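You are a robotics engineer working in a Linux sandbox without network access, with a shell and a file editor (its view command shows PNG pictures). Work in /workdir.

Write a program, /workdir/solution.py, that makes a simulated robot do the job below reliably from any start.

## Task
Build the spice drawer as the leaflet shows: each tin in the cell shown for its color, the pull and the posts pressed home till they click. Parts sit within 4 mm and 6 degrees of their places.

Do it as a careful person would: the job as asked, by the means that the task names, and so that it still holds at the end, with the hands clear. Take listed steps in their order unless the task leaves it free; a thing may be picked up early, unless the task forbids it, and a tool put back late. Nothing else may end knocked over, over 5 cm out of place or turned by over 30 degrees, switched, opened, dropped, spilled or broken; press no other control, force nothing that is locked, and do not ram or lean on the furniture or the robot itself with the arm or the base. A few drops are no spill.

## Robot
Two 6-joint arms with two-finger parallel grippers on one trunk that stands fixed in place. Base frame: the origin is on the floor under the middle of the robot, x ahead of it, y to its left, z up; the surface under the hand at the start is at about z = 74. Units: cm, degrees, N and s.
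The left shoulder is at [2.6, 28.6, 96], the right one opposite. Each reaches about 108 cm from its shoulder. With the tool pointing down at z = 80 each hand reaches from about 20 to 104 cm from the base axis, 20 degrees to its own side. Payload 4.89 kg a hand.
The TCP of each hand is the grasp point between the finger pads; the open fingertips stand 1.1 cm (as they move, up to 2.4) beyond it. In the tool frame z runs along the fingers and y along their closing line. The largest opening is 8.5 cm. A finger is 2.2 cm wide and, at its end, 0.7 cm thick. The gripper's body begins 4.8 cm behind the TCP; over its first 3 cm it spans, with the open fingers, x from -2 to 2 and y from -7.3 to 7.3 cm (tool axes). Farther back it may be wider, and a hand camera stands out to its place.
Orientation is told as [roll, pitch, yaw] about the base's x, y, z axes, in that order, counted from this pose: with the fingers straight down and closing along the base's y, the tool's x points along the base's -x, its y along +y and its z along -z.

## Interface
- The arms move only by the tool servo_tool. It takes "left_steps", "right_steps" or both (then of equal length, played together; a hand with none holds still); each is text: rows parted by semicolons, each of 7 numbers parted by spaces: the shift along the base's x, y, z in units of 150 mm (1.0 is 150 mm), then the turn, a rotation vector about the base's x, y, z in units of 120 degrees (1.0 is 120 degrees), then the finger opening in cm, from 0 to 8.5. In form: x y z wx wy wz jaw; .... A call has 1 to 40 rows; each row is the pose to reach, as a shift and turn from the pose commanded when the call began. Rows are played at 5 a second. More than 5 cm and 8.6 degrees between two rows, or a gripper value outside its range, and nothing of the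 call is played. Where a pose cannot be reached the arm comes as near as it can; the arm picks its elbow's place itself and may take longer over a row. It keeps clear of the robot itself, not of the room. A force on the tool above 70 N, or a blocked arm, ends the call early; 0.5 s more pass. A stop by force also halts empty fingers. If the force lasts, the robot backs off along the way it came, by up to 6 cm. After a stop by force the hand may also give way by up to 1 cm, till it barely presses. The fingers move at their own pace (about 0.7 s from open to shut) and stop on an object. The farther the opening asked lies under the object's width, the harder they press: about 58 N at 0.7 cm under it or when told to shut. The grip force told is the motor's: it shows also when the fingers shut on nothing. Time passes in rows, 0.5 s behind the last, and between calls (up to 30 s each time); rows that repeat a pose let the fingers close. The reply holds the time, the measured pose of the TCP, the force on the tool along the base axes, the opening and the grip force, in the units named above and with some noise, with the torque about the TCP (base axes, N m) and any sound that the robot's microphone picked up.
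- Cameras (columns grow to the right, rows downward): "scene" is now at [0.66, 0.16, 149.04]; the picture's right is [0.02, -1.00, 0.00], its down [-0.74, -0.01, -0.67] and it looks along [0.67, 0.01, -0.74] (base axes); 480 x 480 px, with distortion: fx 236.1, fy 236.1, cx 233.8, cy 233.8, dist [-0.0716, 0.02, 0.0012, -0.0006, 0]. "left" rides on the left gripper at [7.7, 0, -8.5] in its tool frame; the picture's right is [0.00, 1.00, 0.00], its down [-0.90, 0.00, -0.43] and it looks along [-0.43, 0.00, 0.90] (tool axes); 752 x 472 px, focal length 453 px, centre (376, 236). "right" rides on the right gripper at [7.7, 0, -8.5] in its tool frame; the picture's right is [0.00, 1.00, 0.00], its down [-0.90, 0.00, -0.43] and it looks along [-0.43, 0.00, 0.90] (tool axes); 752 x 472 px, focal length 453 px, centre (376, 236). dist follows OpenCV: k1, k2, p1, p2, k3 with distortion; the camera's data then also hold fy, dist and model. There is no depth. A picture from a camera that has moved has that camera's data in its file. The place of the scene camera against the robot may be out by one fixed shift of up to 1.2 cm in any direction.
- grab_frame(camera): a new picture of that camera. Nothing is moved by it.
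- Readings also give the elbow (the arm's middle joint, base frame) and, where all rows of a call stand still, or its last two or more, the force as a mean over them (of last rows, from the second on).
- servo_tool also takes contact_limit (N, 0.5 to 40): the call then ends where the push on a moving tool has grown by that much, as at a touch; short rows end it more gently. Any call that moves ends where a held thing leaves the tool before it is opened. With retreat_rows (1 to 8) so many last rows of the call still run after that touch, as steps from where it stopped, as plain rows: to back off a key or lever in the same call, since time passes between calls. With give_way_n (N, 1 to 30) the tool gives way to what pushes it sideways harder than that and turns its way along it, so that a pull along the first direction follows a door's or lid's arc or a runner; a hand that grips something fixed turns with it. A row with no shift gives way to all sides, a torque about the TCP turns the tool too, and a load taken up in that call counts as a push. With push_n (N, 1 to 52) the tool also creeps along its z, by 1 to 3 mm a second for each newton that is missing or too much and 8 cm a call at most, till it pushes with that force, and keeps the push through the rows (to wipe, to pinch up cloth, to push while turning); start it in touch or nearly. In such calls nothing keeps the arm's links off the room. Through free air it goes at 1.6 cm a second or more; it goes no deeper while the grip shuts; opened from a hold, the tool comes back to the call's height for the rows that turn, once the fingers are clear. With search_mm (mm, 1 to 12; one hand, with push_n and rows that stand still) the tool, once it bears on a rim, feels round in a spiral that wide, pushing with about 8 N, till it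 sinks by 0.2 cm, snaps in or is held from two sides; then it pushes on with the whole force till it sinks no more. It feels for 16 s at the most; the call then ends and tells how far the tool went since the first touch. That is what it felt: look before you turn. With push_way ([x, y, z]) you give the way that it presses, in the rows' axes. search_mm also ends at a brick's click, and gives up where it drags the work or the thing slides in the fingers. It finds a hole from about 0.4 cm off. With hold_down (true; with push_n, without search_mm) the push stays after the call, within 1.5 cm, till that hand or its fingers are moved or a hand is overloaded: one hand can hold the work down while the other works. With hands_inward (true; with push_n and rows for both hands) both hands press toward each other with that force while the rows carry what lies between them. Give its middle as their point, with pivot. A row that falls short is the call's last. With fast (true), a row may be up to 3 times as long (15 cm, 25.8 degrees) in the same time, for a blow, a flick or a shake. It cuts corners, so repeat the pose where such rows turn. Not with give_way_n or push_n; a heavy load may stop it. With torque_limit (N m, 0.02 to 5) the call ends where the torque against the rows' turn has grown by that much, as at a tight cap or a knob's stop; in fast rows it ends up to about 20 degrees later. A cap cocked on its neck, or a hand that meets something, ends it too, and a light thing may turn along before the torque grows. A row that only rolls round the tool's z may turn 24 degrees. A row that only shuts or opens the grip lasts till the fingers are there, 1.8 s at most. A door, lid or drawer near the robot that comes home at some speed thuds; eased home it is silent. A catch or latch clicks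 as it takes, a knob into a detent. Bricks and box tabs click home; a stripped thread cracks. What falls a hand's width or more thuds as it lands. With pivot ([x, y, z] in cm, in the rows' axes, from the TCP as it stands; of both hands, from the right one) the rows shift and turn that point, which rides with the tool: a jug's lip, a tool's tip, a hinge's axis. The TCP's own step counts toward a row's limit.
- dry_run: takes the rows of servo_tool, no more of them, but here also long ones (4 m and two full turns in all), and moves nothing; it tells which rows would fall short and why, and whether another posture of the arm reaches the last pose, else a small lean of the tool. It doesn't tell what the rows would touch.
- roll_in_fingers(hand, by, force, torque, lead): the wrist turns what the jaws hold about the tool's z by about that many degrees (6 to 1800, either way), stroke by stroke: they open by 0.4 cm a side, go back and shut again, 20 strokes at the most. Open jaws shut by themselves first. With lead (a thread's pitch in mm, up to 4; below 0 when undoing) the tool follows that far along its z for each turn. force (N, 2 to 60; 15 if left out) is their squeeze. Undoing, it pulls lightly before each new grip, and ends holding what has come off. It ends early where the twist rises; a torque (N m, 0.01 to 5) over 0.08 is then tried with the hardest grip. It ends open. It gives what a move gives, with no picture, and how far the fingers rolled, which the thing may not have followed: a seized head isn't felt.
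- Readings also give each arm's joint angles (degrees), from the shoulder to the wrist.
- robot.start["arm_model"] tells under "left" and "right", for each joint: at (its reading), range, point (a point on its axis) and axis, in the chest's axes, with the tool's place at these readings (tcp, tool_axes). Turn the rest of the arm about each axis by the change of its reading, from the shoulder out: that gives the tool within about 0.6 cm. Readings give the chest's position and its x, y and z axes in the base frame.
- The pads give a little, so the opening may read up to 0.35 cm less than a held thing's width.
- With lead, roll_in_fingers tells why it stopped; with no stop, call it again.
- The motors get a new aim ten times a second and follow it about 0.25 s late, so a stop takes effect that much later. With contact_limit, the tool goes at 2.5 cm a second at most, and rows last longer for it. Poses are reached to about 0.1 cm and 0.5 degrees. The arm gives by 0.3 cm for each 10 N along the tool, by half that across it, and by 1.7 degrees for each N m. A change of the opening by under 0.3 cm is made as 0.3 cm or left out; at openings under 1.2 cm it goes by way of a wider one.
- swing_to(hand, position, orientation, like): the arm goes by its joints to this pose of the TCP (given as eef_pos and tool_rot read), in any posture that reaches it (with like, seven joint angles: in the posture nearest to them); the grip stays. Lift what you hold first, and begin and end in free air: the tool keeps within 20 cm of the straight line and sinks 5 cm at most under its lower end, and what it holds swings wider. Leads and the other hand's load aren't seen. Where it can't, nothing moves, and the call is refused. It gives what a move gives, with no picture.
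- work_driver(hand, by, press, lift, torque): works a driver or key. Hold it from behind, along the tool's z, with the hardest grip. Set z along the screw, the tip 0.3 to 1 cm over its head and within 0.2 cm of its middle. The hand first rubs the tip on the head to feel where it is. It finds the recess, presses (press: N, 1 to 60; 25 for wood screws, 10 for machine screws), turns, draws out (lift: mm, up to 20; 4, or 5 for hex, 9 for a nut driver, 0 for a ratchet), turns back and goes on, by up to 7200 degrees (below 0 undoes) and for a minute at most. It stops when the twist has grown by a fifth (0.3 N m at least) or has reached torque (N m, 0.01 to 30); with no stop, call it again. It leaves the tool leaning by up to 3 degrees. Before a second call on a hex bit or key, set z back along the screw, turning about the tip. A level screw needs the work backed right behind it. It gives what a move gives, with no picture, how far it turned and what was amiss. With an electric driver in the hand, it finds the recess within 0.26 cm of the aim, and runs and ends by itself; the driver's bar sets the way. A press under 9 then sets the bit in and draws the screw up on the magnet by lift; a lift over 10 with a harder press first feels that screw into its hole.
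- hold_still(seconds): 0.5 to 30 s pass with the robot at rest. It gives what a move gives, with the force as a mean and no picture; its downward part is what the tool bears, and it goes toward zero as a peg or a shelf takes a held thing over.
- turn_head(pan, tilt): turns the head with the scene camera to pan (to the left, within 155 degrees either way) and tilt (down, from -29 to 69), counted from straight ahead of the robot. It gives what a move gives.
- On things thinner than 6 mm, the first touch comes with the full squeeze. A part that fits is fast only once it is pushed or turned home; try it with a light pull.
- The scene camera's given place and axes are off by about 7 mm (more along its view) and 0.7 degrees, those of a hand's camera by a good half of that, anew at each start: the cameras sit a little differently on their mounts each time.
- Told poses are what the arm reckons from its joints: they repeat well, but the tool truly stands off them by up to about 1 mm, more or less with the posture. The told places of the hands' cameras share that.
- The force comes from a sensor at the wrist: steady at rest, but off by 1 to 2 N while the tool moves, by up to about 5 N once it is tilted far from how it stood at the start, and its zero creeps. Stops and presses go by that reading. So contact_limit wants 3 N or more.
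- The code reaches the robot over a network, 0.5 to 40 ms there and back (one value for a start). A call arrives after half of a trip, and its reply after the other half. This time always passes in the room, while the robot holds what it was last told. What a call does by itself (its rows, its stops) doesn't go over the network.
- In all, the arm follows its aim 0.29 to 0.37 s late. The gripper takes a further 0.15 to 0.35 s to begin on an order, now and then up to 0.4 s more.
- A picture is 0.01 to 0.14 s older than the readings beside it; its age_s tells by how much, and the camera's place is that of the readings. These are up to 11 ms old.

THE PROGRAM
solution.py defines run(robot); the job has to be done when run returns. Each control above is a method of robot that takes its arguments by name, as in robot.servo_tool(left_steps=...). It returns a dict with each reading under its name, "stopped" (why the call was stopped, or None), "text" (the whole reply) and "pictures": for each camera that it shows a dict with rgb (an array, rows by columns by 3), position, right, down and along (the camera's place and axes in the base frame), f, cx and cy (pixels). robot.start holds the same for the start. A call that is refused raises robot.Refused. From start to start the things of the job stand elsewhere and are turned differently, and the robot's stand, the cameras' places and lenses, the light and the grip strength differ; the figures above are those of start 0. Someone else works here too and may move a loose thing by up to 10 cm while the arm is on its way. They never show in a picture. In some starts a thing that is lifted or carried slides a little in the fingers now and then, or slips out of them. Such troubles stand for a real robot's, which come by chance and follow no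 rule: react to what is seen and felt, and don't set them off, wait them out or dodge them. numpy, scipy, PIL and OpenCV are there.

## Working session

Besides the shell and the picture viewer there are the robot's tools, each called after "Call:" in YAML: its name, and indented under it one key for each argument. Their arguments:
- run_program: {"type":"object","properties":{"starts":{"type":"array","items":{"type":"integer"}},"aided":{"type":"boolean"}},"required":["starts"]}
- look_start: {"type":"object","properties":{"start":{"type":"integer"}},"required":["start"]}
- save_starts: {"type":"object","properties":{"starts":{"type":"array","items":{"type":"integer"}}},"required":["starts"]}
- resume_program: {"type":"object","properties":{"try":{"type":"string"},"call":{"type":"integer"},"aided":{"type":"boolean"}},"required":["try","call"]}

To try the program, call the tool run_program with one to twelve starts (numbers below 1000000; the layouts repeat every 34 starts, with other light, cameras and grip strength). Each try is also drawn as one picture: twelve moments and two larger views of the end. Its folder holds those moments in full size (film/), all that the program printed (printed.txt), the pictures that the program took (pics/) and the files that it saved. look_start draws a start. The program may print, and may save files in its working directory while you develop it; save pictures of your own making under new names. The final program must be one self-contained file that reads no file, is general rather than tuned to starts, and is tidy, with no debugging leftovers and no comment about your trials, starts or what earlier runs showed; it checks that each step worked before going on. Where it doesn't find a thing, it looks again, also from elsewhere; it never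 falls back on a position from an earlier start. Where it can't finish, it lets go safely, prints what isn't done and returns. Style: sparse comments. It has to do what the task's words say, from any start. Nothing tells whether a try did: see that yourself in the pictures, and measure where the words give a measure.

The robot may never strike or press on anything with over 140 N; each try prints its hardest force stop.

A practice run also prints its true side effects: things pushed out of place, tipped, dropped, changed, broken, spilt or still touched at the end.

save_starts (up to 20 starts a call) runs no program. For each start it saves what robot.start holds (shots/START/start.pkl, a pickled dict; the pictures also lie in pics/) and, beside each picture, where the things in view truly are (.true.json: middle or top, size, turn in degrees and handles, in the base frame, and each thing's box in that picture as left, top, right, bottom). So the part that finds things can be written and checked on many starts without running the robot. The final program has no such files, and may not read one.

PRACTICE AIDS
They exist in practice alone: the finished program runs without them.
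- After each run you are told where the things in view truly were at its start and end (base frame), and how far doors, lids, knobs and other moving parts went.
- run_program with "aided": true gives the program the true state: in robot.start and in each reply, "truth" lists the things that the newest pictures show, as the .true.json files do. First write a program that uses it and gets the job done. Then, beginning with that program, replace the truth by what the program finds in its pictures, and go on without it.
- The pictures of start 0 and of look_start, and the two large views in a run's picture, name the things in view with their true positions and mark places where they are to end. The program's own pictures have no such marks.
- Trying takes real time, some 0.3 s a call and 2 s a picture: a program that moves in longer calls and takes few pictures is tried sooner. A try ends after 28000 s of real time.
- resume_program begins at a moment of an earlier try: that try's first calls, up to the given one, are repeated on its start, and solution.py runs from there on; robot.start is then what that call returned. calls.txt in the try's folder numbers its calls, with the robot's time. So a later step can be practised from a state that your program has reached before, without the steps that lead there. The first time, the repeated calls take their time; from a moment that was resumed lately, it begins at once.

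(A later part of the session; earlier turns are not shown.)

```bash
cd /workdir; cat src/10_geom.py src/20_parts.py
```

```text
"""Builds the spice drawer: dividers, front, pull, tins, posts and rails, in the leaflet's order.

Units are cm, degrees and N. Poses are 4 x 4 matrices in the base frame. A part's frame lies in the
middle of its top face, with x along its length.
"""
import contextlib
import copy
import itertools
from functools import lru_cache

import cv2
import numpy as np
from scipy.optimize import linear_sum_assignment
from scipy.spatial.distance import cdist
from scipy.spatial.transform import Rotation

TABLE_Z = 74.0
DOWN = np.diag([-1.0, 1.0, -1.0, 1.0])


class Trouble(Exception):
    """A step did not work."""


def pose(p=(0, 0, 0), yaw=0.0, pitch=0.0, roll=0.0):
    a, b, c = np.radians([yaw, pitch, roll])
    ca, sa, cb, sb, cc, sc = np.cos(a), np.sin(a), np.cos(b), np.sin(b), np.cos(c), np.sin(c)
    return np.array([[ca * cb, ca * sb * sc - sa * cc, ca * sb * cc + sa * sc, p[0]],
                     [sa * cb, sa * sb * sc + ca * cc, sa * sb * cc - ca * sc, p[1]],
                     [-sb, cb * sc, cb * cc, p[2]],
                     [0, 0, 0, 1.0]])


def angles(T):
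    """Yaw, pitch and roll of a pose."""
    return np.degrees([np.arctan2(T[1, 0], T[0, 0]), np.arcsin(np.clip(-T[2, 0], -1, 1)),
                       np.arctan2(T[2, 1], T[2, 2])])


def tool(p, yaw=0.0, pitch=0.0, roll=0.0):
    return pose(p, yaw, pitch, roll) @ DOWN


def inv(T):
    out = np.eye(4)
    out[:3, :3] = T[:3, :3].T
    out[:3, 3] = -T[:3, 3] @ T[:3, :3]
    return out


def apply(T, points):
    return np.asarray(points) @ T[:3, :3].T + T[:3, 3]


def shifted(T, by):
    out = T.copy()
    out[:3, 3] += by
    return out


def raised(T, height):
    return shifted(T, (0, 0, height))


def backed(T, by):
    """A tool pose moved as nearly upward as the plane of the pads allows."""
    way = np.array([0, 0, 1]) - T[2, 1] * T[:3, 1]
    return shifted(T, by * way / np.linalg.norm(way))


def twist(v):
    """The pose for a shift v[:3] and a rotation vector v[3:6]."""
    out = np.eye(4)
    out[:3, :3] = cv2.Rodrigues(np.radians(np.asarray(v[3:6], float)))[0]
    out[:3, 3] = v[:3]
    return out


def untwist(T):
    return np.r_[T[:3, 3], np.degrees(cv2.Rodrigues(T[:3, :3])[0][:, 0])]


def blend(A, B, k):
    return B if k == 1 else A @ twist(k * untwist(inv(A) @ B))


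def gap(A, B):
    """Distance and angle between two poses."""
    cosine = (np.sum(A[:3, :3] * B[:3, :3]) - 1) / 2
    return np.linalg.norm(A[:3, 3] - B[:3, 3]), np.degrees(np.arccos(np.clip(cosine, -1, 1)))


def wrap(angle, period=360.0):
    return (angle + period / 2) % period - period / 2


def block(x, y, z):
    """A solid from its three ranges: middle, half sizes and whether it is round."""
    ranges = np.sort(np.array([x, y, z], float))
    return np.r_[ranges.mean(1), np.ptp(ranges, axis=1) / 2, 0]


def rod(radius, z, at=(0, 0)):
    return np.r_[at, np.mean(z), radius, radius, abs(z[1] - z[0]) / 2, 1]


class Solids:
    """Blocks and upright rods, each set with its own pose."""

    def __init__(self, placed):
        rows = np.array([s for _, solids in placed for s in solids]).reshape(-1, 7)
        self.frames = np.array([F for T, solids in placed for F in [inv(T)] * len(solids)]).reshape(-1, 4, 4)
        self.frames[:, :3, 3] -= rows[:, :3]
        self.half, self.round = rows[:, 3:6], rows[:, 6] > 0

    def local(self, points):
        return points @ self.frames[:, :3, :3].transpose(0, 2, 1) + self.frames[:, None, :3, 3]

    def distance(self, points):
        q = np.abs(self.local(points))
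        q[self.round, :, 0] = np.hypot(q[self.round, :, 0], q[self.round, :, 1])
        q[self.round, :, 1] = 0
        q -= self.half[:, None]
        x, y, z = q[..., 0], q[..., 1], q[..., 2]
        outside = np.sqrt(np.maximum(x, 0) ** 2 + np.maximum(y, 0) ** 2 + np.maximum(z, 0) ** 2)
        return (outside + np.minimum(np.maximum(np.maximum(x, y), z), 0)).min(0, initial=np.inf)

    def hides(self, eye, points, shrink=0.03):
        """Which of the points can't be seen from the eye."""
        origin = self.local(eye[None])
        ray = self.local(points) - origin
        ray[np.abs(ray) < 1e-9] = 1e-9
        half = self.half[:, None] - shrink
        ends = np.stack([(-half - origin) / ray, (half - origin) / ray])
        enter, leave = ends.min(0), ends.max(0)
        o, r = origin[self.round, :, :2], ray[self.round, :, :2]
        a, b, c = (r * r).sum(2), (o * r).sum(2), (o * o).sum(2) - half[self.round, :, 0] ** 2
        root = np.sqrt(np.maximum(b * b - a * c, 0))
        enter[self.round, :, 0], leave[self.round, :, 0] = (-b - root) / a, (-b + root) / a
        return (np.maximum(enter.max(2), 0) < np.minimum(leave.min(2), 1)).any(0)
# ---------------------------------------------------------------- shapes of the parts

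def loop(points):
    return list(zip(points, points[1:] + points[:1]))


def rectangle(x, y, z=0.0):
    return loop([(x[0], y[0], z), (x[1], y[0], z), (x[1], y[1], z), (x[0], y[1], z)])


def ring(radius, z=0.0, at=(0, 0)):
    n = int(8 + 6 * radius)
    turns, radius = np.arange(n) * 2 * np.pi / n, radius / np.cos(np.pi / n) ** 0.75
    return loop([(at[0] + radius * np.cos(a), at[1] + radius * np.sin(a), z) for a in turns])


def plate(outline, half, swap=False):
    """The edges of an outline (x, z) drawn out along y, or along x with swap."""
    faces = [[(s * half, u, z) if swap else (u, s * half, z) for u, z in outline] for s in (1, -1)]
    return loop(faces[0]) + loop(faces[1]) + list(zip(*faces))


def notches(places, z, depth):
    way = np.sign(depth)
    cut = [(0.55, 0), (0.35, 0.4 * way), (0.35, depth)]
    return [(x + s * u, z + v) for x in places for s in (-1, 1) for u, v in cut[::-s]]


class Shape:
    """Solids to keep clear of and edges to look for; top is the top's height over the table at the start."""

    def __init__(self, name, top, solids, edges, colour, period=180):
        self.name, self.top, self.solids, self.colour, self.period = name, top, solids, colour, period
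        pieces = []
        for a, b in np.array(edges, float):
            steps = np.linspace(a, b, int(np.linalg.norm(b - a) / 0.9) + 2)
            pieces += zip(steps, steps[1:])
        self.edges = np.array(pieces)
        rows = np.array(solids)
        self.low, self.high = (rows[:, :3] - rows[:, 3:6]).min(0), (rows[:, :3] + rows[:, 3:6]).max(0)
        self.middle, size = (self.low + self.high) / 2, self.high - self.low
        self.lever = np.hypot(np.roll(size, 1), np.roll(size, 2)) / 2

    def outline(self, eye):
        """The edges with the sides of the rods, as seen from a point in the part's frame."""
        out = [self.edges]
        for x, y, z, radius, _, half, is_rod in self.solids:
            away = np.hypot(eye[0] - x, eye[1] - y)
            if is_rod and away > 1.2 * radius:
                for a in np.arctan2(eye[1] - y, eye[0] - x) + np.array([1, -1]) * np.arccos(radius / away):
                    steps = np.linspace((0, 0, -half), (0, 0, half), int(2 * half / 0.6) + 2)
                    steps += (x + radius * np.cos(a), y + radius * np.sin(a), z)
                    out.append(np.stack([steps[:-1], steps[1:]], 1))
        return np.concatenate(out)


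COLUMNS, ROWS = (-6.6, 0.0, 6.6), (-3.3, 3.3)
HOLES = [(x, y) for y in (-10.4, 10.4) for x in (-11.0, 11.0)]


def box_shape():
    def wall(half, across, places):
        slots = [(p + s * 0.34, across + d) for p in places for s, d in ((-1, 0), (-1, 0.5), (1, 0.5), (1, 0))]
        return [(-half, across)] + slots

    side, end = wall(12.9, 9.6, COLUMNS), wall(9.6, 12.9, ROWS)
    inner = side + [(v, -u) for u, v in end]
    inner += [(-x, -y) for x, y in inner]
    edges = rectangle((-14.5, 14.5), (-11.2, 11.2)) + loop([(x, y, 0) for x, y in inner])
    edges += [((x, y, 0), (x, y, -3.5)) for x, y in inner if (abs(x) == 12.9) != (abs(y) == 9.6)]
    solids = [block((-14.5, 14.5), (-11.5, 11.5), (-6.2, -5.4))]
    for s in (1, -1):
        solids += [block((-14.5, 14.5), (9.6 * s, 11.2 * s), (-6.2, 0)), block((12.9 * s, 14.5 * s), (-11.2, 11.2), (-6.2, 0)),
                   block((-15.5, -15.0), (6.2 * s, 7.8 * s), (-4.9, -0.9))]
        edges += rectangle((-15.5, -15.0), (6.2 * s, 7.8 * s), -0.9)
    for hole in HOLES:
        edges += ring(0.43, 0, hole)
    return Shape("box", 6.2, solids, edges, "wood", 360)


def divider_shape(name, half, colour, above=(), below=()):
    outline = ([(-half, -5.0), (-half, 0)] + notches(above, 0, -2.7) + [(half, 0), (half, -5.0), (half - 0.2, -5.4)]
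               + notches(below, -5.4, 2.7)[::-1] + [(0.2 - half, -5.4)])
    solids = []
    for places, z in ((above, (-2.7, 0)), (below, (-5.4, -2.7))):
        ends = [-half] + [x + s * 0.45 for x in places for s in (-1, 1)] + [half]
        solids += [block(ends[k:k + 2], (-0.3, 0.3), z) for k in range(0, len(ends), 2)]
    return Shape(name, 6.0, solids + [block((-half, half), (-0.3, 0.3), (-2.8, -2.6))], plate(outline, 0.3), colour)


def front_shape():
    outline = [(-12.5, -12), (-12.5, 0), (-4.6, 0), (-4.6, -0.3), (4.6, -0.3), (4.6, 0), (12.5, 0), (12.5, -12)]
    slots = [((x + u, 0.9, -11.5), (x + u, 0.9, -6.6)) for x in (-7, 7) for u in (-0.375, 0.375)]
    solids = [block((-12.5, 12.5), (-0.9, 0.9), (-12, -0.3))]
    solids += [block((4.6 * s, 12.5 * s), (-0.9, 0.9), (-0.5, 0)) for s in (1, -1)]
    return Shape("front", 12.6, solids, plate(outline, 0.9) + slots, "white", 360)


def pull_shape():
    legs = [(-1.9, -1.65, -1.0), (-0.51, -0.26, -1.85), (1.65, 1.9, -1.85)]
    outline = [p for a, b, z in legs for p in ((a, -0.25), (a, z), (b, z), (b, -0.25))][1:-1] + [(1.9, 0), (-1.9, 0)]
    solids = [block((-4.5, 4.5), (-1.9, 1.9), (-0.25, 0))] + [block((-4.5, 4.5), (a, b), (z, 0)) for a, b, z in legs]
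    return Shape("pull", 1.85, solids, plate(outline, 4.5, swap=True), "gold", 360)


TABLE = Shape("table", 0, [block((-35, 35), (-60, 60), (-4, 0))], rectangle((-35, 35), (-60, 60)), None)
BOX, FRONT, PULL = box_shape(), front_shape(), pull_shape()
LONG = divider_shape("long divider", 13.35, "walnut", above=COLUMNS)
SHORT = divider_shape("short divider", 10.05, "cherry", below=ROWS)
TINS = {colour: Shape(colour + " tin", 7.8, [rod(2.8, (-7.8, 0))], ring(2.8) + ring(2.8, -1.2) + ring(2.55, -7.8), colour, 0)
        for colour in ("blue", "yellow", "green", "red")}
POST = Shape("post", 7.2, [rod(0.3, (-1.2, 0)), rod(0.7, (-4.8, -1.2)), rod(0.39, (-6.0, -4.8))],
             ring(0.18) + ring(0.7, -1.2) + ring(0.7, -4.8), "black", 0)
POST_RACK = Shape("post rack", 2.4, [block((-8, 8), (-2.4, 2.4), (-2.4, 0))], rectangle((-8, 8), (-2.4, 2.4)), "wood")
RAIL = Shape("rail", 2.6, [block((-12.5, 12.5), (-0.7, 0.7), (-1, 0))],
             plate([(-12.5, -1), (-12.5, 0), (12.5, 0), (12.5, -1)], 0.7) + ring(0.35, 0, (11, 0)) + ring(0.35, 0, (-11, 0)),
             "metal")

# The rests that the parts stand in, in the frame of each part.
RESTS = {LONG: [block((-9.8, 9.8), (-2.2, 2.2), (-6, -3.6))], SHORT: [block((-7.5, 7.5), (-2.2, 2.2), (-6, -3.6))],
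         FRONT: [block((-10, 10), (-3, 3), (-12.6, -10))],
         RAIL: [block((-7.8, 7.8), (-2.1, 2.1), (-2.6, -2))] + [block((6.2 * s, 7.8 * s), (-2.1, 2.1), (-2.6, -0.6)) for s in (1, -1)]}


def on_sheet(u, v):
    """A point of the leaflet, which leans back by 30 degrees, from the middle of its lower edge."""
    return v * 0.5, -u, v * 0.866


def sheet_shape(*outlines):
    edges = [edge for points in outlines for edge in loop([on_sheet(*p) for p in points])]
    return Shape("leaflet", 0.5, [block((5, 6), (0, 1), (0, 1))], edges, "white")


PLAN_OUTLINE = [(14.5, 1.45), (14.5, 7.7), (6.5, 7.7), (6.5, 8.0), (6.05, 8.0), (6.05, 5.8), (5.6, 5.8), (5.6, 3.35),
                (6.05, 3.35), (6.05, 1.15), (6.5, 1.15), (6.5, 1.45)]
PLAN, LEAFLET = sheet_shape(PLAN_OUTLINE), sheet_shape(PLAN_OUTLINE, [(-21.07, 0), (21.07, 0), (21.07, 29.7), (-21.07, 29.7)])
CELLS = [(x, y) for x in (-9.9, -3.3, 3.3, 9.9) for y in (-6.6, 0.0, 6.6)]
```

```bash
cd /workdir; cat src/30_vision.py
```

```text
# ---------------------------------------------------------------- cameras

MOUNT = pose((7.69, 0, -8.47), 90, 0, -25.5)


def camera_pose(picture):
    u, _, v = np.linalg.svd(np.array([picture["right"], picture["down"], picture["along"]]).T)
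    T = pose(picture["position"])
    T[:3, :3] = u @ v
    return T


def find_table(picture):
    """The pose of the green table top in a picture of the scene camera."""
    log = np.log(cv2.GaussianBlur(picture["rgb"].astype(np.float32), (0, 0), 1.0) + 6)
    green = log[..., 1] - 0.8 * log[..., 0] - 0.2 * log[..., 2]
    green = np.clip(green - np.median(green), -0.02, 0.12)
    grid = np.stack(np.broadcast_arrays(np.arange(20.0, 150)[:, None], np.arange(-110.0, 110), TABLE_Z), -1)
    k1, k2, p1, p2, k3 = picture["dist"]
    best = (-np.inf, None)
    for yaw in range(-80, 81):
        seen = apply(inv(camera_pose(picture)) @ pose(yaw=yaw), grid)
        x, y = np.moveaxis(seen[..., :2] / np.maximum(seen[..., 2:], 1), -1, 0)
        r2 = x * x + y * y
        gain = 1 + k1 * r2 + k2 * r2 ** 2 + k3 * r2 ** 3
        u = (x * gain + 2 * p1 * x * y + p2 * (r2 + 2 * x * x)) * picture["f"] + picture["cx"] - 0.5
        v = (y * gain + p1 * (r2 + 2 * y * y) + 2 * p2 * x * y) * picture["fy"] + picture["cy"] - 0.5
        flat = cv2.remap(green, u.astype(np.float32), v.astype(np.float32), cv2.INTER_LINEAR)
        inner, top, outer = (cv2.boxFilter(flat, -1, (121 + d, 71 + d), normalize=False, borderType=cv2.BORDER_CONSTANT)
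                             for d in (-12, 0, 12))
        score = 4.25 * top - 2 * inner - 2 * outer
        if score.max() > best[0]:
            best = score.max(), pose(yaw=yaw) @ pose(grid[np.unravel_index(score.argmax(), score.shape)])
    return best[1]


class Camera:
    """A hand's camera: the bias of its told pose against the tool's, and a correction (shift, turn, focal length in %)."""

    def __init__(self, start, name):
        model = start["arm_model"][name]
        hand = pose(np.add(start["chest position"], model["tcp"]))
        hand[:3, :3] = Rotation.from_matrix(np.transpose(model["tool_axes"])).as_matrix()
        self.name, self.error, self.tone = name, np.zeros(7), None
        told, eye = camera_pose(start["pictures"][name]), hand @ MOUNT
        self.bias_turn, self.bias_shift = eye[:3, :3] @ told[:3, :3].T, eye[:3, 3] - told[:3, 3]

    def hand(self, picture):
        eye = shifted(camera_pose(picture), self.bias_shift)
        eye[:3, :3] = self.bias_turn @ eye[:3, :3]
        return eye @ inv(MOUNT)


def finger_blocks(jaw):
    tip, half = fingertip(jaw), jaw / 2
    return [block((-x, x), (s * (half + a), s * (half + b)), (tip - c, tip - d)) for s in (1, -1)
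            for x, a, b, c, d in ((1.3, -0.1, 1.1, 2.0, -0.2), (1.3, -0.1, 1.8, 4.5, 0.8), (1.7, 0.0, 4.5, 7.5, 3.0))]


class View:
    """A picture of a hand's camera."""

    def __init__(self, picture, camera, jaw):
        self.camera, self.fingers = camera, finger_blocks(jaw)
        self.hand = camera.hand(picture)
        self.image = cv2.GaussianBlur(picture["rgb"].astype(np.float32), (0, 0), 0.8)
        self.told_focal, self.centre = picture["f"], np.array([picture["cx"], picture["cy"]]) - 0.5
        self.size = np.array(self.image.shape[1::-1])
        self.tone = camera.tone

    @property
    def eye(self):
        return self.hand @ MOUNT @ twist(self.camera.error)

    @property
    def focal(self):
        return self.told_focal * (1 + self.camera.error[6] / 100)

    def project(self, points):
        seen = apply(inv(self.eye), points)
        return seen[..., :2] / np.maximum(seen[..., 2:], 0.5) * self.focal + self.centre

    def at(self, pixels, image=None):
        grid = pixels.astype(np.float32).reshape(len(pixels), -1, 2)
        values = cv2.remap(self.image if image is None else image, grid, None, cv2.INTER_LINEAR)
        return values.reshape(pixels.shape[:-1] + values.shape[2:])

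    def mask(self):
        """1 where the fingers leave the picture free."""
        free = np.pad(np.ones(self.size[::-1] - 12, np.float32), 6)
        for solid in self.fingers:
            corners = solid[:3] + (solid[3:6] + 0.2) * list(itertools.product((1, -1), repeat=3))
            cv2.fillConvexPoly(free, cv2.convexHull(self.project(apply(self.hand, corners)).astype(np.int32)), 0)
        return free

    def shows(self, points, around=()):
        pixels = self.project(points)
        seen = np.all((pixels > 5) & (pixels < self.size - 6), axis=1)
        seen[seen] = ~Solids([(self.hand, self.fingers), *around]).hides(self.eye[:3, 3], points[seen])
        return seen


def pixel_moves(view, T, points, directions):
    """How far a part's points move along these picture directions with its pose and the camera's correction."""
    relative = inv(view.eye) @ T
    seen = apply(relative, points)
    radial = np.sum(directions * seen[:, :2], axis=1) / seen[:, 2]
    push = np.c_[directions, -radial] * view.focal / seen[:, 2:]
    local = push @ relative[:3, :3]
    return np.c_[local, np.radians(np.cross(points, local)), -push, -np.radians(np.cross(seen, push)), radial * view.focal / 100]


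class Edges:
    """A shape's visible edges in a view: how they move with its pose, and the contrast found across them."""

    def __init__(self, view, shape, T, around, reach=np.zeros(6)):
        edges = shape.outline(apply(inv(T), view.eye[:3, 3]))
        ends = view.project(apply(T, edges))
        keep = np.linalg.norm(ends[:, 1] - ends[:, 0], axis=1) > 2
        keep[keep] = view.shows(apply(T, edges[keep].mean(1)), [(T, shape.solids), *around])
        self.points, ends = edges[keep].mean(1), ends[keep]
        along = ends[:, 1] - ends[:, 0]
        normal = along[:, ::-1] * (-1, 1) / np.linalg.norm(along, axis=1, keepdims=True)
        self.moves = pixel_moves(view, T, self.points, normal)[:, :6]
        self.span = int(min(90, 7 + (np.abs(self.moves) @ reach).max(initial=0)))
        self.offsets = np.arange(-self.span, self.span + 0.1, 0.5)
        self.slope = self.strength = np.zeros((0, len(self.offsets)), np.float32)
        self.pixels = view.project(apply(T, self.points))
        if len(ends):
            spots = ends[:, None, 0] + along[:, None] * np.linspace(0.12, 0.88, 7)[:, None]
            across = np.arange(-self.span - 1, self.span + 1.1, 0.5)[:, None]
            pixels = spots[:, :, None] + normal[:, None, None] * across
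            colours = view.at(np.clip(pixels, 0, view.size - 1)).mean(1)
            self.slope = np.linalg.norm(colours[:, 4:] - colours[:, :-4], axis=2)
            sharp = np.maximum(self.slope - cv2.blur(self.slope, (17, 1)), 0)
            self.strength = sharp ** 2 / (sharp ** 2 + (1.5 + 0.03 * colours[:, 2:-2].mean(2)) ** 2)

    def peaks(self, within):
        """The offset of the nearest strong edge, and how much it counts."""
        slope = self.slope
        top = (slope[:, 1:-1] >= slope[:, :-2]) & (slope[:, 1:-1] > slope[:, 2:])
        worth = top * self.strength[:, 1:-1] * slope[:, 1:-1] ** 0.5 * np.exp(-(self.offsets[1:-1] / within) ** 2)
        rows, k = np.arange(len(slope)), worth.argmax(1) + 1
        a, b, c = slope[rows, k - 1], slope[rows, k], slope[rows, k + 1]
        offset = self.offsets[k] + 0.25 * np.clip((a - c) / np.minimum(a - 2 * b + c, -1e-6), -1, 1)
        return offset, self.strength[rows, k] * top[rows, k - 1] * (np.abs(offset) < 2 * within)

    def match(self):
        offset, weight = self.peaks(1.2)
        return weight * np.exp(-(offset / 1.2) ** 2)


def best_shift(sets, reach, start):
    """The change of pose within reach that lays the most edges on contrast, by a beam search.

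    The edges were taken with the change start already made.
    """
    span = max(e.span for e in sets)
    strength = np.concatenate([np.pad(e.strength, ((0, 0), (2 * (span - e.span) + 1,) * 2)) for e in sets])
    moves = np.concatenate([e.moves for e in sets])
    scaled = moves * reach
    weights = np.sum(scaled @ np.linalg.inv(scaled.T @ scaled + 10 * np.eye(6)) * scaled, axis=1)
    weights = np.clip(weights / max(weights.mean(), 1e-9), 0.5, 5)
    thin = slice(None, None, len(moves) // 500 + 1)
    strength, moves, weights = strength[thin], moves[thin], weights[thin]
    gain, half, cells = (weights @ moves ** 4 / weights.sum()) ** 0.25, reach.copy(), np.zeros((1, 6))
    while True:
        k = np.argmax(half * gain)
        done = half[k] * gain[k] < 0.5
        if not done:
            half[k] /= 2
            cells = np.r_[cells - half[k] * np.eye(6)[k], cells + half[k] * np.eye(6)[k]]
        if done or len(cells) > 2000:
            width = 2 * int(1.2 * np.linalg.norm(half * gain)) + 1
            wide = cv2.blur(cv2.dilate(strength, np.ones((1, width), np.uint8)), (width, 1))
            wide[:, [0, -1]] = 0
            index = np.clip(2 * ((cells - start) @ moves.T + span) + 1.5, 0, wide.shape[1] - 1).astype(int)
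            score = wide[np.arange(len(moves)), index] @ weights
            score *= 1 - 0.04 * np.sum((cells / np.maximum(reach, 1e-6)) ** 2, axis=1)
            cells = cells[np.argsort(-score)[:1000]]
        if done:
            return cells[0]


def solve(moves, offsets, weights, mean, spread, scale):
    """Robust least squares with a prior; gives the step and its covariance."""
    step, prior = np.zeros(len(mean)), 1 / np.maximum(spread, 1e-6) ** 2
    for width in (3 * scale, 2 * scale, scale, scale):
        w = weights / (1 + ((offsets - moves @ step) / width) ** 2) / 0.6 ** 2
        covariance = np.linalg.inv((moves.T * w) @ moves + np.diag(prior))
        step = covariance @ ((moves.T * w) @ offsets + prior * mean)
    return step, covariance


class Fit:
    """A shape's pose in some views, searched within reach (shifts and turns in its own frame) of a guess."""

    def __init__(self, shape, guess, views, reach, around=(), spread=None):
        reach = np.array(reach, float)
        spread = reach if spread is None else np.array(spread, float)
        self.pose, self.quality, self.seen, self.doubt = guess, 0.0, 0, spread
        self.match, total = np.zeros(0), np.zeros(6)
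        for _ in range(2):
            sets = [Edges(v, shape, guess @ twist(total), around, reach + np.abs(total)) for v in views]
            views = [v for v, e in zip(views, sets) if len(e.points)]
            if sum(len(e.points) for e in sets) < 6:
                return
            total = best_shift(sets, reach, total)
        for within in (2.5, 1.8, 1.4, 0):
            self.pose = guess @ twist(total)
            sets = [Edges(v, shape, self.pose, around) for v in views]
            if within:
                offsets, weights = np.concatenate([e.peaks(within) for e in sets], axis=1)
                step, covariance = solve(np.concatenate([e.moves for e in sets]), offsets, weights, -total, spread, within / 3)
                total = total + step
        self.match = np.concatenate([e.match() for e in sets])
        self.seen, self.quality = len(self.match), self.match.sum() / max(len(self.match), 1)
        self.doubt = np.sqrt(np.diag(covariance))


def calibrate(camera, box, views, around):
    """Corrects the camera from views of the box out of several directions; gives the box's pose and the views used."""
    spread = np.array([3, 3, 0.15, 0.03, 0.03, 5, 0.4, 0.4, 0.8, 0.5, 0.5, 0.5, 0.6])
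    level = box
    for reach in ((2.0, 2.0, 2.4, 0.8, 0.8, 3), (0.6, 0.6, 0.4, 0.2, 0.2, 1)):
        fits = [(v, Fit(BOX, box, [v], reach, around)) for v in views]
        found = [(v, Edges(v, BOX, f.pose, around)) for v, f in fits if f.seen > 100 and f.quality > 0.55]
        for _ in range(3 if found else 0):
            rows = []
            for view, edges in found:
                off = edges.pixels - view.project(apply(box, edges.points))
                for axis in np.eye(2):
                    moves = pixel_moves(view, box, edges.points, np.tile(axis, (len(off), 1)))
                    rows.append(np.c_[moves, off @ axis, np.full(len(off), 0.1)])
            rows = np.concatenate(rows)
            mean = -np.r_[untwist(inv(level) @ box), camera.error]
            step = solve(rows[:, :13], rows[:, 13], rows[:, 14], mean, spread, 2.0)[0]
            box, camera.error = box @ twist(step), camera.error + step[6:]
    return box, [v for v, _ in found]


# ---------------------------------------------------------------- finding things

# Mean and spread of log(R / G), log(B / G) and log(G), counted from the table's colour.
COLOURS = {"red": ((1.4, 0.0, -0.4), (0.4, 0.16, 0.8)), "yellow": ((0.48, -1.12, 0.65), (0.13, 0.3, 0.6)),
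           "blue": ((-0.34, 0.68, 0.0), (0.18, 0.24, 0.8)), "green": ((-0.35, -0.55, 0.1), (0.16, 0.22, 0.8)),
           "metal": ((0.23, 0.08, 1.0), (0.09, 0.09, 0.7)), "black": ((0.17, 0.18, -1.7), (0.25, 0.25, 0.6)),
           "wood": ((0.34, -0.17, 0.75), (0.12, 0.12, 0.6)), "walnut": ((0.63, -0.22, -0.55), (0.15, 0.15, 0.7)),
           "cherry": ((0.57, -0.4, 0.0), (0.13, 0.15, 0.65)), "white": ((0.21, 0.06, 0.75), (0.08, 0.09, 0.6)),
           "gold": ((0.56, -1.2, -0.15), (0.14, 0.28, 0.7))}


def tones(rgb):
    log = np.log(rgb + 4)
    return np.stack([log[..., 0] - log[..., 1], log[..., 2] - log[..., 1], log[..., 1]], -1)


def table_tone(view, table):
    spots = apply(table, [(x, y, 0) for x in range(-33, 34, 2) for y in range(-58, 59, 2)])
    found = tones(view.at(view.project(spots[view.shows(spots)])[:, None])[:, 0])
    return np.median(found[found[:, 0] <= np.quantile(found[:, 0], 0.45)], axis=0)


def likeness(view, colour, rgb):
    """How much these pixels of a view look like the colour, with the table's green as the measure of the light."""
    mean, spread = np.array(COLOURS[colour], np.float32)
    return np.exp(-0.25 * np.sum(((tones(rgb) - view.tone - mean) / spread) ** 2, axis=-1))


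@lru_cache(maxsize=None)
def top_face(shape):
    """Points on a shape's top face and just beside it."""
    solids = Solids([(np.eye(4), shape.solids)])
    xs, ys = (np.linspace(-h - 0.9, h + 0.9, 2 * int(h / 0.3) + 7) for h in shape.high[:2])
    points = np.array([(x, y, -0.1 if shape is not FRONT else -0.35) for x in xs for y in ys])
    away = solids.distance(points)
    pick = np.random.default_rng(0).permutation
    return pick(points[away < -0.04])[:40], pick(points[(away > 0.55) & (away < 0.95)])[:50]


def scan(shape, views, area, half, count):
    """The likeliest poses of an upright shape within a rectangle, by the edges and the colour of its top."""
    cell, bins = 0.3, 12
    pad = int(np.linalg.norm(shape.high[:2]) / cell) + 8
    xs, ys = (np.arange(-pad - int(h / cell), pad + int(h / cell) + 1) * cell for h in half)
    plane = raised(area, TABLE_Z + shape.top - area[2, 3])
    grid = apply(plane, np.stack(np.broadcast_arrays(xs[:, None], ys, 0), -1))
    edges, colour = np.zeros((bins, *grid.shape[:2]), np.float32), np.zeros(grid.shape[:2], np.float32)
    hull, weight = np.ones_like(colour), np.full_like(colour, 0.15)
    for view in views:
        pixels = view.project(grid)
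        valid = view.at(pixels, view.mask()) > 0.99
        if not valid.any():
            continue
        flat = view.at(pixels, cv2.GaussianBlur(view.image, (0, 0), 1.0))
        like, flat = likeness(view, shape.colour, flat), np.log(flat + 12)
        dx, dy = cv2.Sobel(flat, -1, 0, 1, scale=0.125), cv2.Sobel(flat, -1, 1, 0, scale=0.125)
        xx, xy, yy = (dx * dx).sum(2), (dx * dy).sum(2), (dy * dy).sum(2)
        size = (xx + yy) / (xx + yy + 0.12 ** 2) * valid
        angle = 0.5 * np.arctan2(2 * xy, xx - yy)
        for k in range(bins):
            edges[k] += size * np.cos(angle - k * np.pi / bins) ** 8
        colour += like * valid
        hull = np.where(valid, np.minimum(hull, like), hull)
        weight += valid
    edges = np.array([cv2.GaussianBlur(e / weight, (0, 0), 0.6) for e in edges])
    colour, hull = colour / weight, hull * (weight > 1)
    rim = shape.edges[np.all(shape.edges[..., 2] > -0.35, axis=1) & (np.abs(np.diff(shape.edges[..., 2])[:, 0]) < 0.01)]
    rim = rim[::len(rim) // 70 + 1]
    along = np.arctan2(*(rim[:, 1] - rim[:, 0]).T[1::-1])
    inside, beside = top_face(shape)

    def total(maps, points, turn):
        index = np.rint(apply(turn, points)[:, :2] / cell).astype(int) + pad
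        return sum(m[i:i + len(xs) - 2 * pad, j:j + len(ys) - 2 * pad] for m, (i, j) in zip(maps, index)) / len(points)

    best, yaws = np.full((len(xs) - 2 * pad, len(ys) - 2 * pad), -np.inf, np.float32), 0
    for yaw in np.arange(0, 180 if shape.period else 1, 2.5):
        turn = pose(yaw=yaw)
        facing = np.rint((along + np.radians(yaw + 90)) / np.pi * bins).astype(int) % bins
        score = (1.5 * total((edges[k] for k in facing), rim.mean(1), turn) + total(itertools.repeat(colour), inside, turn)
                 - total(itertools.repeat(hull), beside, turn))
        best, yaws = np.maximum(best, score), np.where(score > best, yaw, yaws)
    i, j = np.nonzero(best == cv2.dilate(best, np.ones((11, 11), np.uint8)))
    order = np.argsort(-best[i, j])[:count]
    return [(plane @ pose((xs[a + pad], ys[b + pad], 0), yaws[a, b]), best[a, b]) for a, b in zip(i[order], j[order])]


def colour_share(shape, T, views, around):
    points, found = apply(T, top_face(shape)[0]), [np.zeros(3)]
    for view in views:
        seen = points[view.shows(points, around)]
        if len(seen):
            found.append(likeness(view, shape.colour, view.at(view.project(seen)[:, None])[:, 0]))
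    return np.concatenate(found).mean()


def which_way(shape, T, views, around):
    """Of a pose and its half turn, the one that the shape's one-sided edges speak for, and how clearly."""
    middles = shape.edges.mean(1)
    votes = []
    for turned in (T, T @ pose(yaw=180)):
        vote = 0.0
        for view in views:
            edges = Edges(view, shape, turned, around)
            alone = np.linalg.norm(edges.points[:, None] - middles * (-1, -1, 1), axis=2).min(1) > 0.12
            vote += np.sum(edges.match()[alone] - 0.35)
        votes.append(vote)
    return T @ pose(yaw=180 * np.argmax(votes)), abs(votes[0] - votes[1])


def find(shape, count, views, area, half, others):
    """Up to count poses of a shape that lie apart from the other things and from each other."""
    around, found = [(t.pose, t.shape.solids) for t in others], []
    for guess, score in scan(shape, views, area, half, 2 * count + 4):
        fit = Fit(shape, guess, views, (0.8, 0.8, 0, 0, 0, 3 * bool(shape.period)), around)
        colour = colour_share(shape, fit.pose, views, around)
        if fit.quality > 0.22 and colour > 0.12 and fit.quality + colour > 0.7:
            found.append((score + 1.5 * fit.quality + colour, fit.pose))
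    poses = []
    for _, T in sorted(found, key=lambda f: -f[0]):
        footing = apply(T, top_face(shape)[0] * (1, 1, 0)) * (1, 1, 0) + (0, 0, TABLE_Z + 1.2)
        taken = around + [(P, [block((-x, x), (-y - 1, y + 1), (-shape.top, 0))]) for P in poses for x, y, _ in [shape.high]]
        if len(poses) < count and Solids(taken).distance(footing).min() > 0.2:
            poses.append(T)
    return poses


def find_leaflet(views, table, around):
    guesses = [table @ pose((x, y, LEAFLET.top), yaw) for x in (6, 10, 14, 18) for y in range(-15, 16, 6) for yaw in (-5, 5)]
    fits = [Fit(LEAFLET, T, views, (2.5, 3.5, 0.2, 0, 0, 5), around) for T in guesses]
    best = max(fits, key=lambda f: f.quality * min(f.seen, 100))
    return best.pose if best.quality > 0.4 else None


def read_plan(view, leaflet):
    """The cell of each tin in the leaflet's view from above, or None if that isn't plain."""
    fit = Fit(PLAN, leaflet, [view], (0.6, 0.6, 0.2, 0, 0, 0))
    spots = np.array([[on_sheet(10.52 + 0.274 * (x + u), 4.58 + 0.274 * (y + v)) for u in (-1, 0, 1) for v in (-1, 0, 1)]
                      for x, y in CELLS])
    spots = apply(fit.pose, spots)
    if fit.quality < 0.6 or not view.shows(spots[:, 4]).all():
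        return None
    found = tones(view.at(view.project(spots)).mean(1))
    red, blue, light = (found - np.median(found, axis=0)).T
    signs = {"red": red - np.abs(blue) / 2, "green": -red - np.maximum(blue, 0), "blue": blue,
             "yellow": light / 2 - blue - np.abs(red) / 2}
    plan = {colour: CELLS[np.argmax(sign)] for colour, sign in signs.items() if np.ptp(np.sort(sign)[-2:]) > 0.12}
    return plan if len(set(plan.values())) == 4 else None
```

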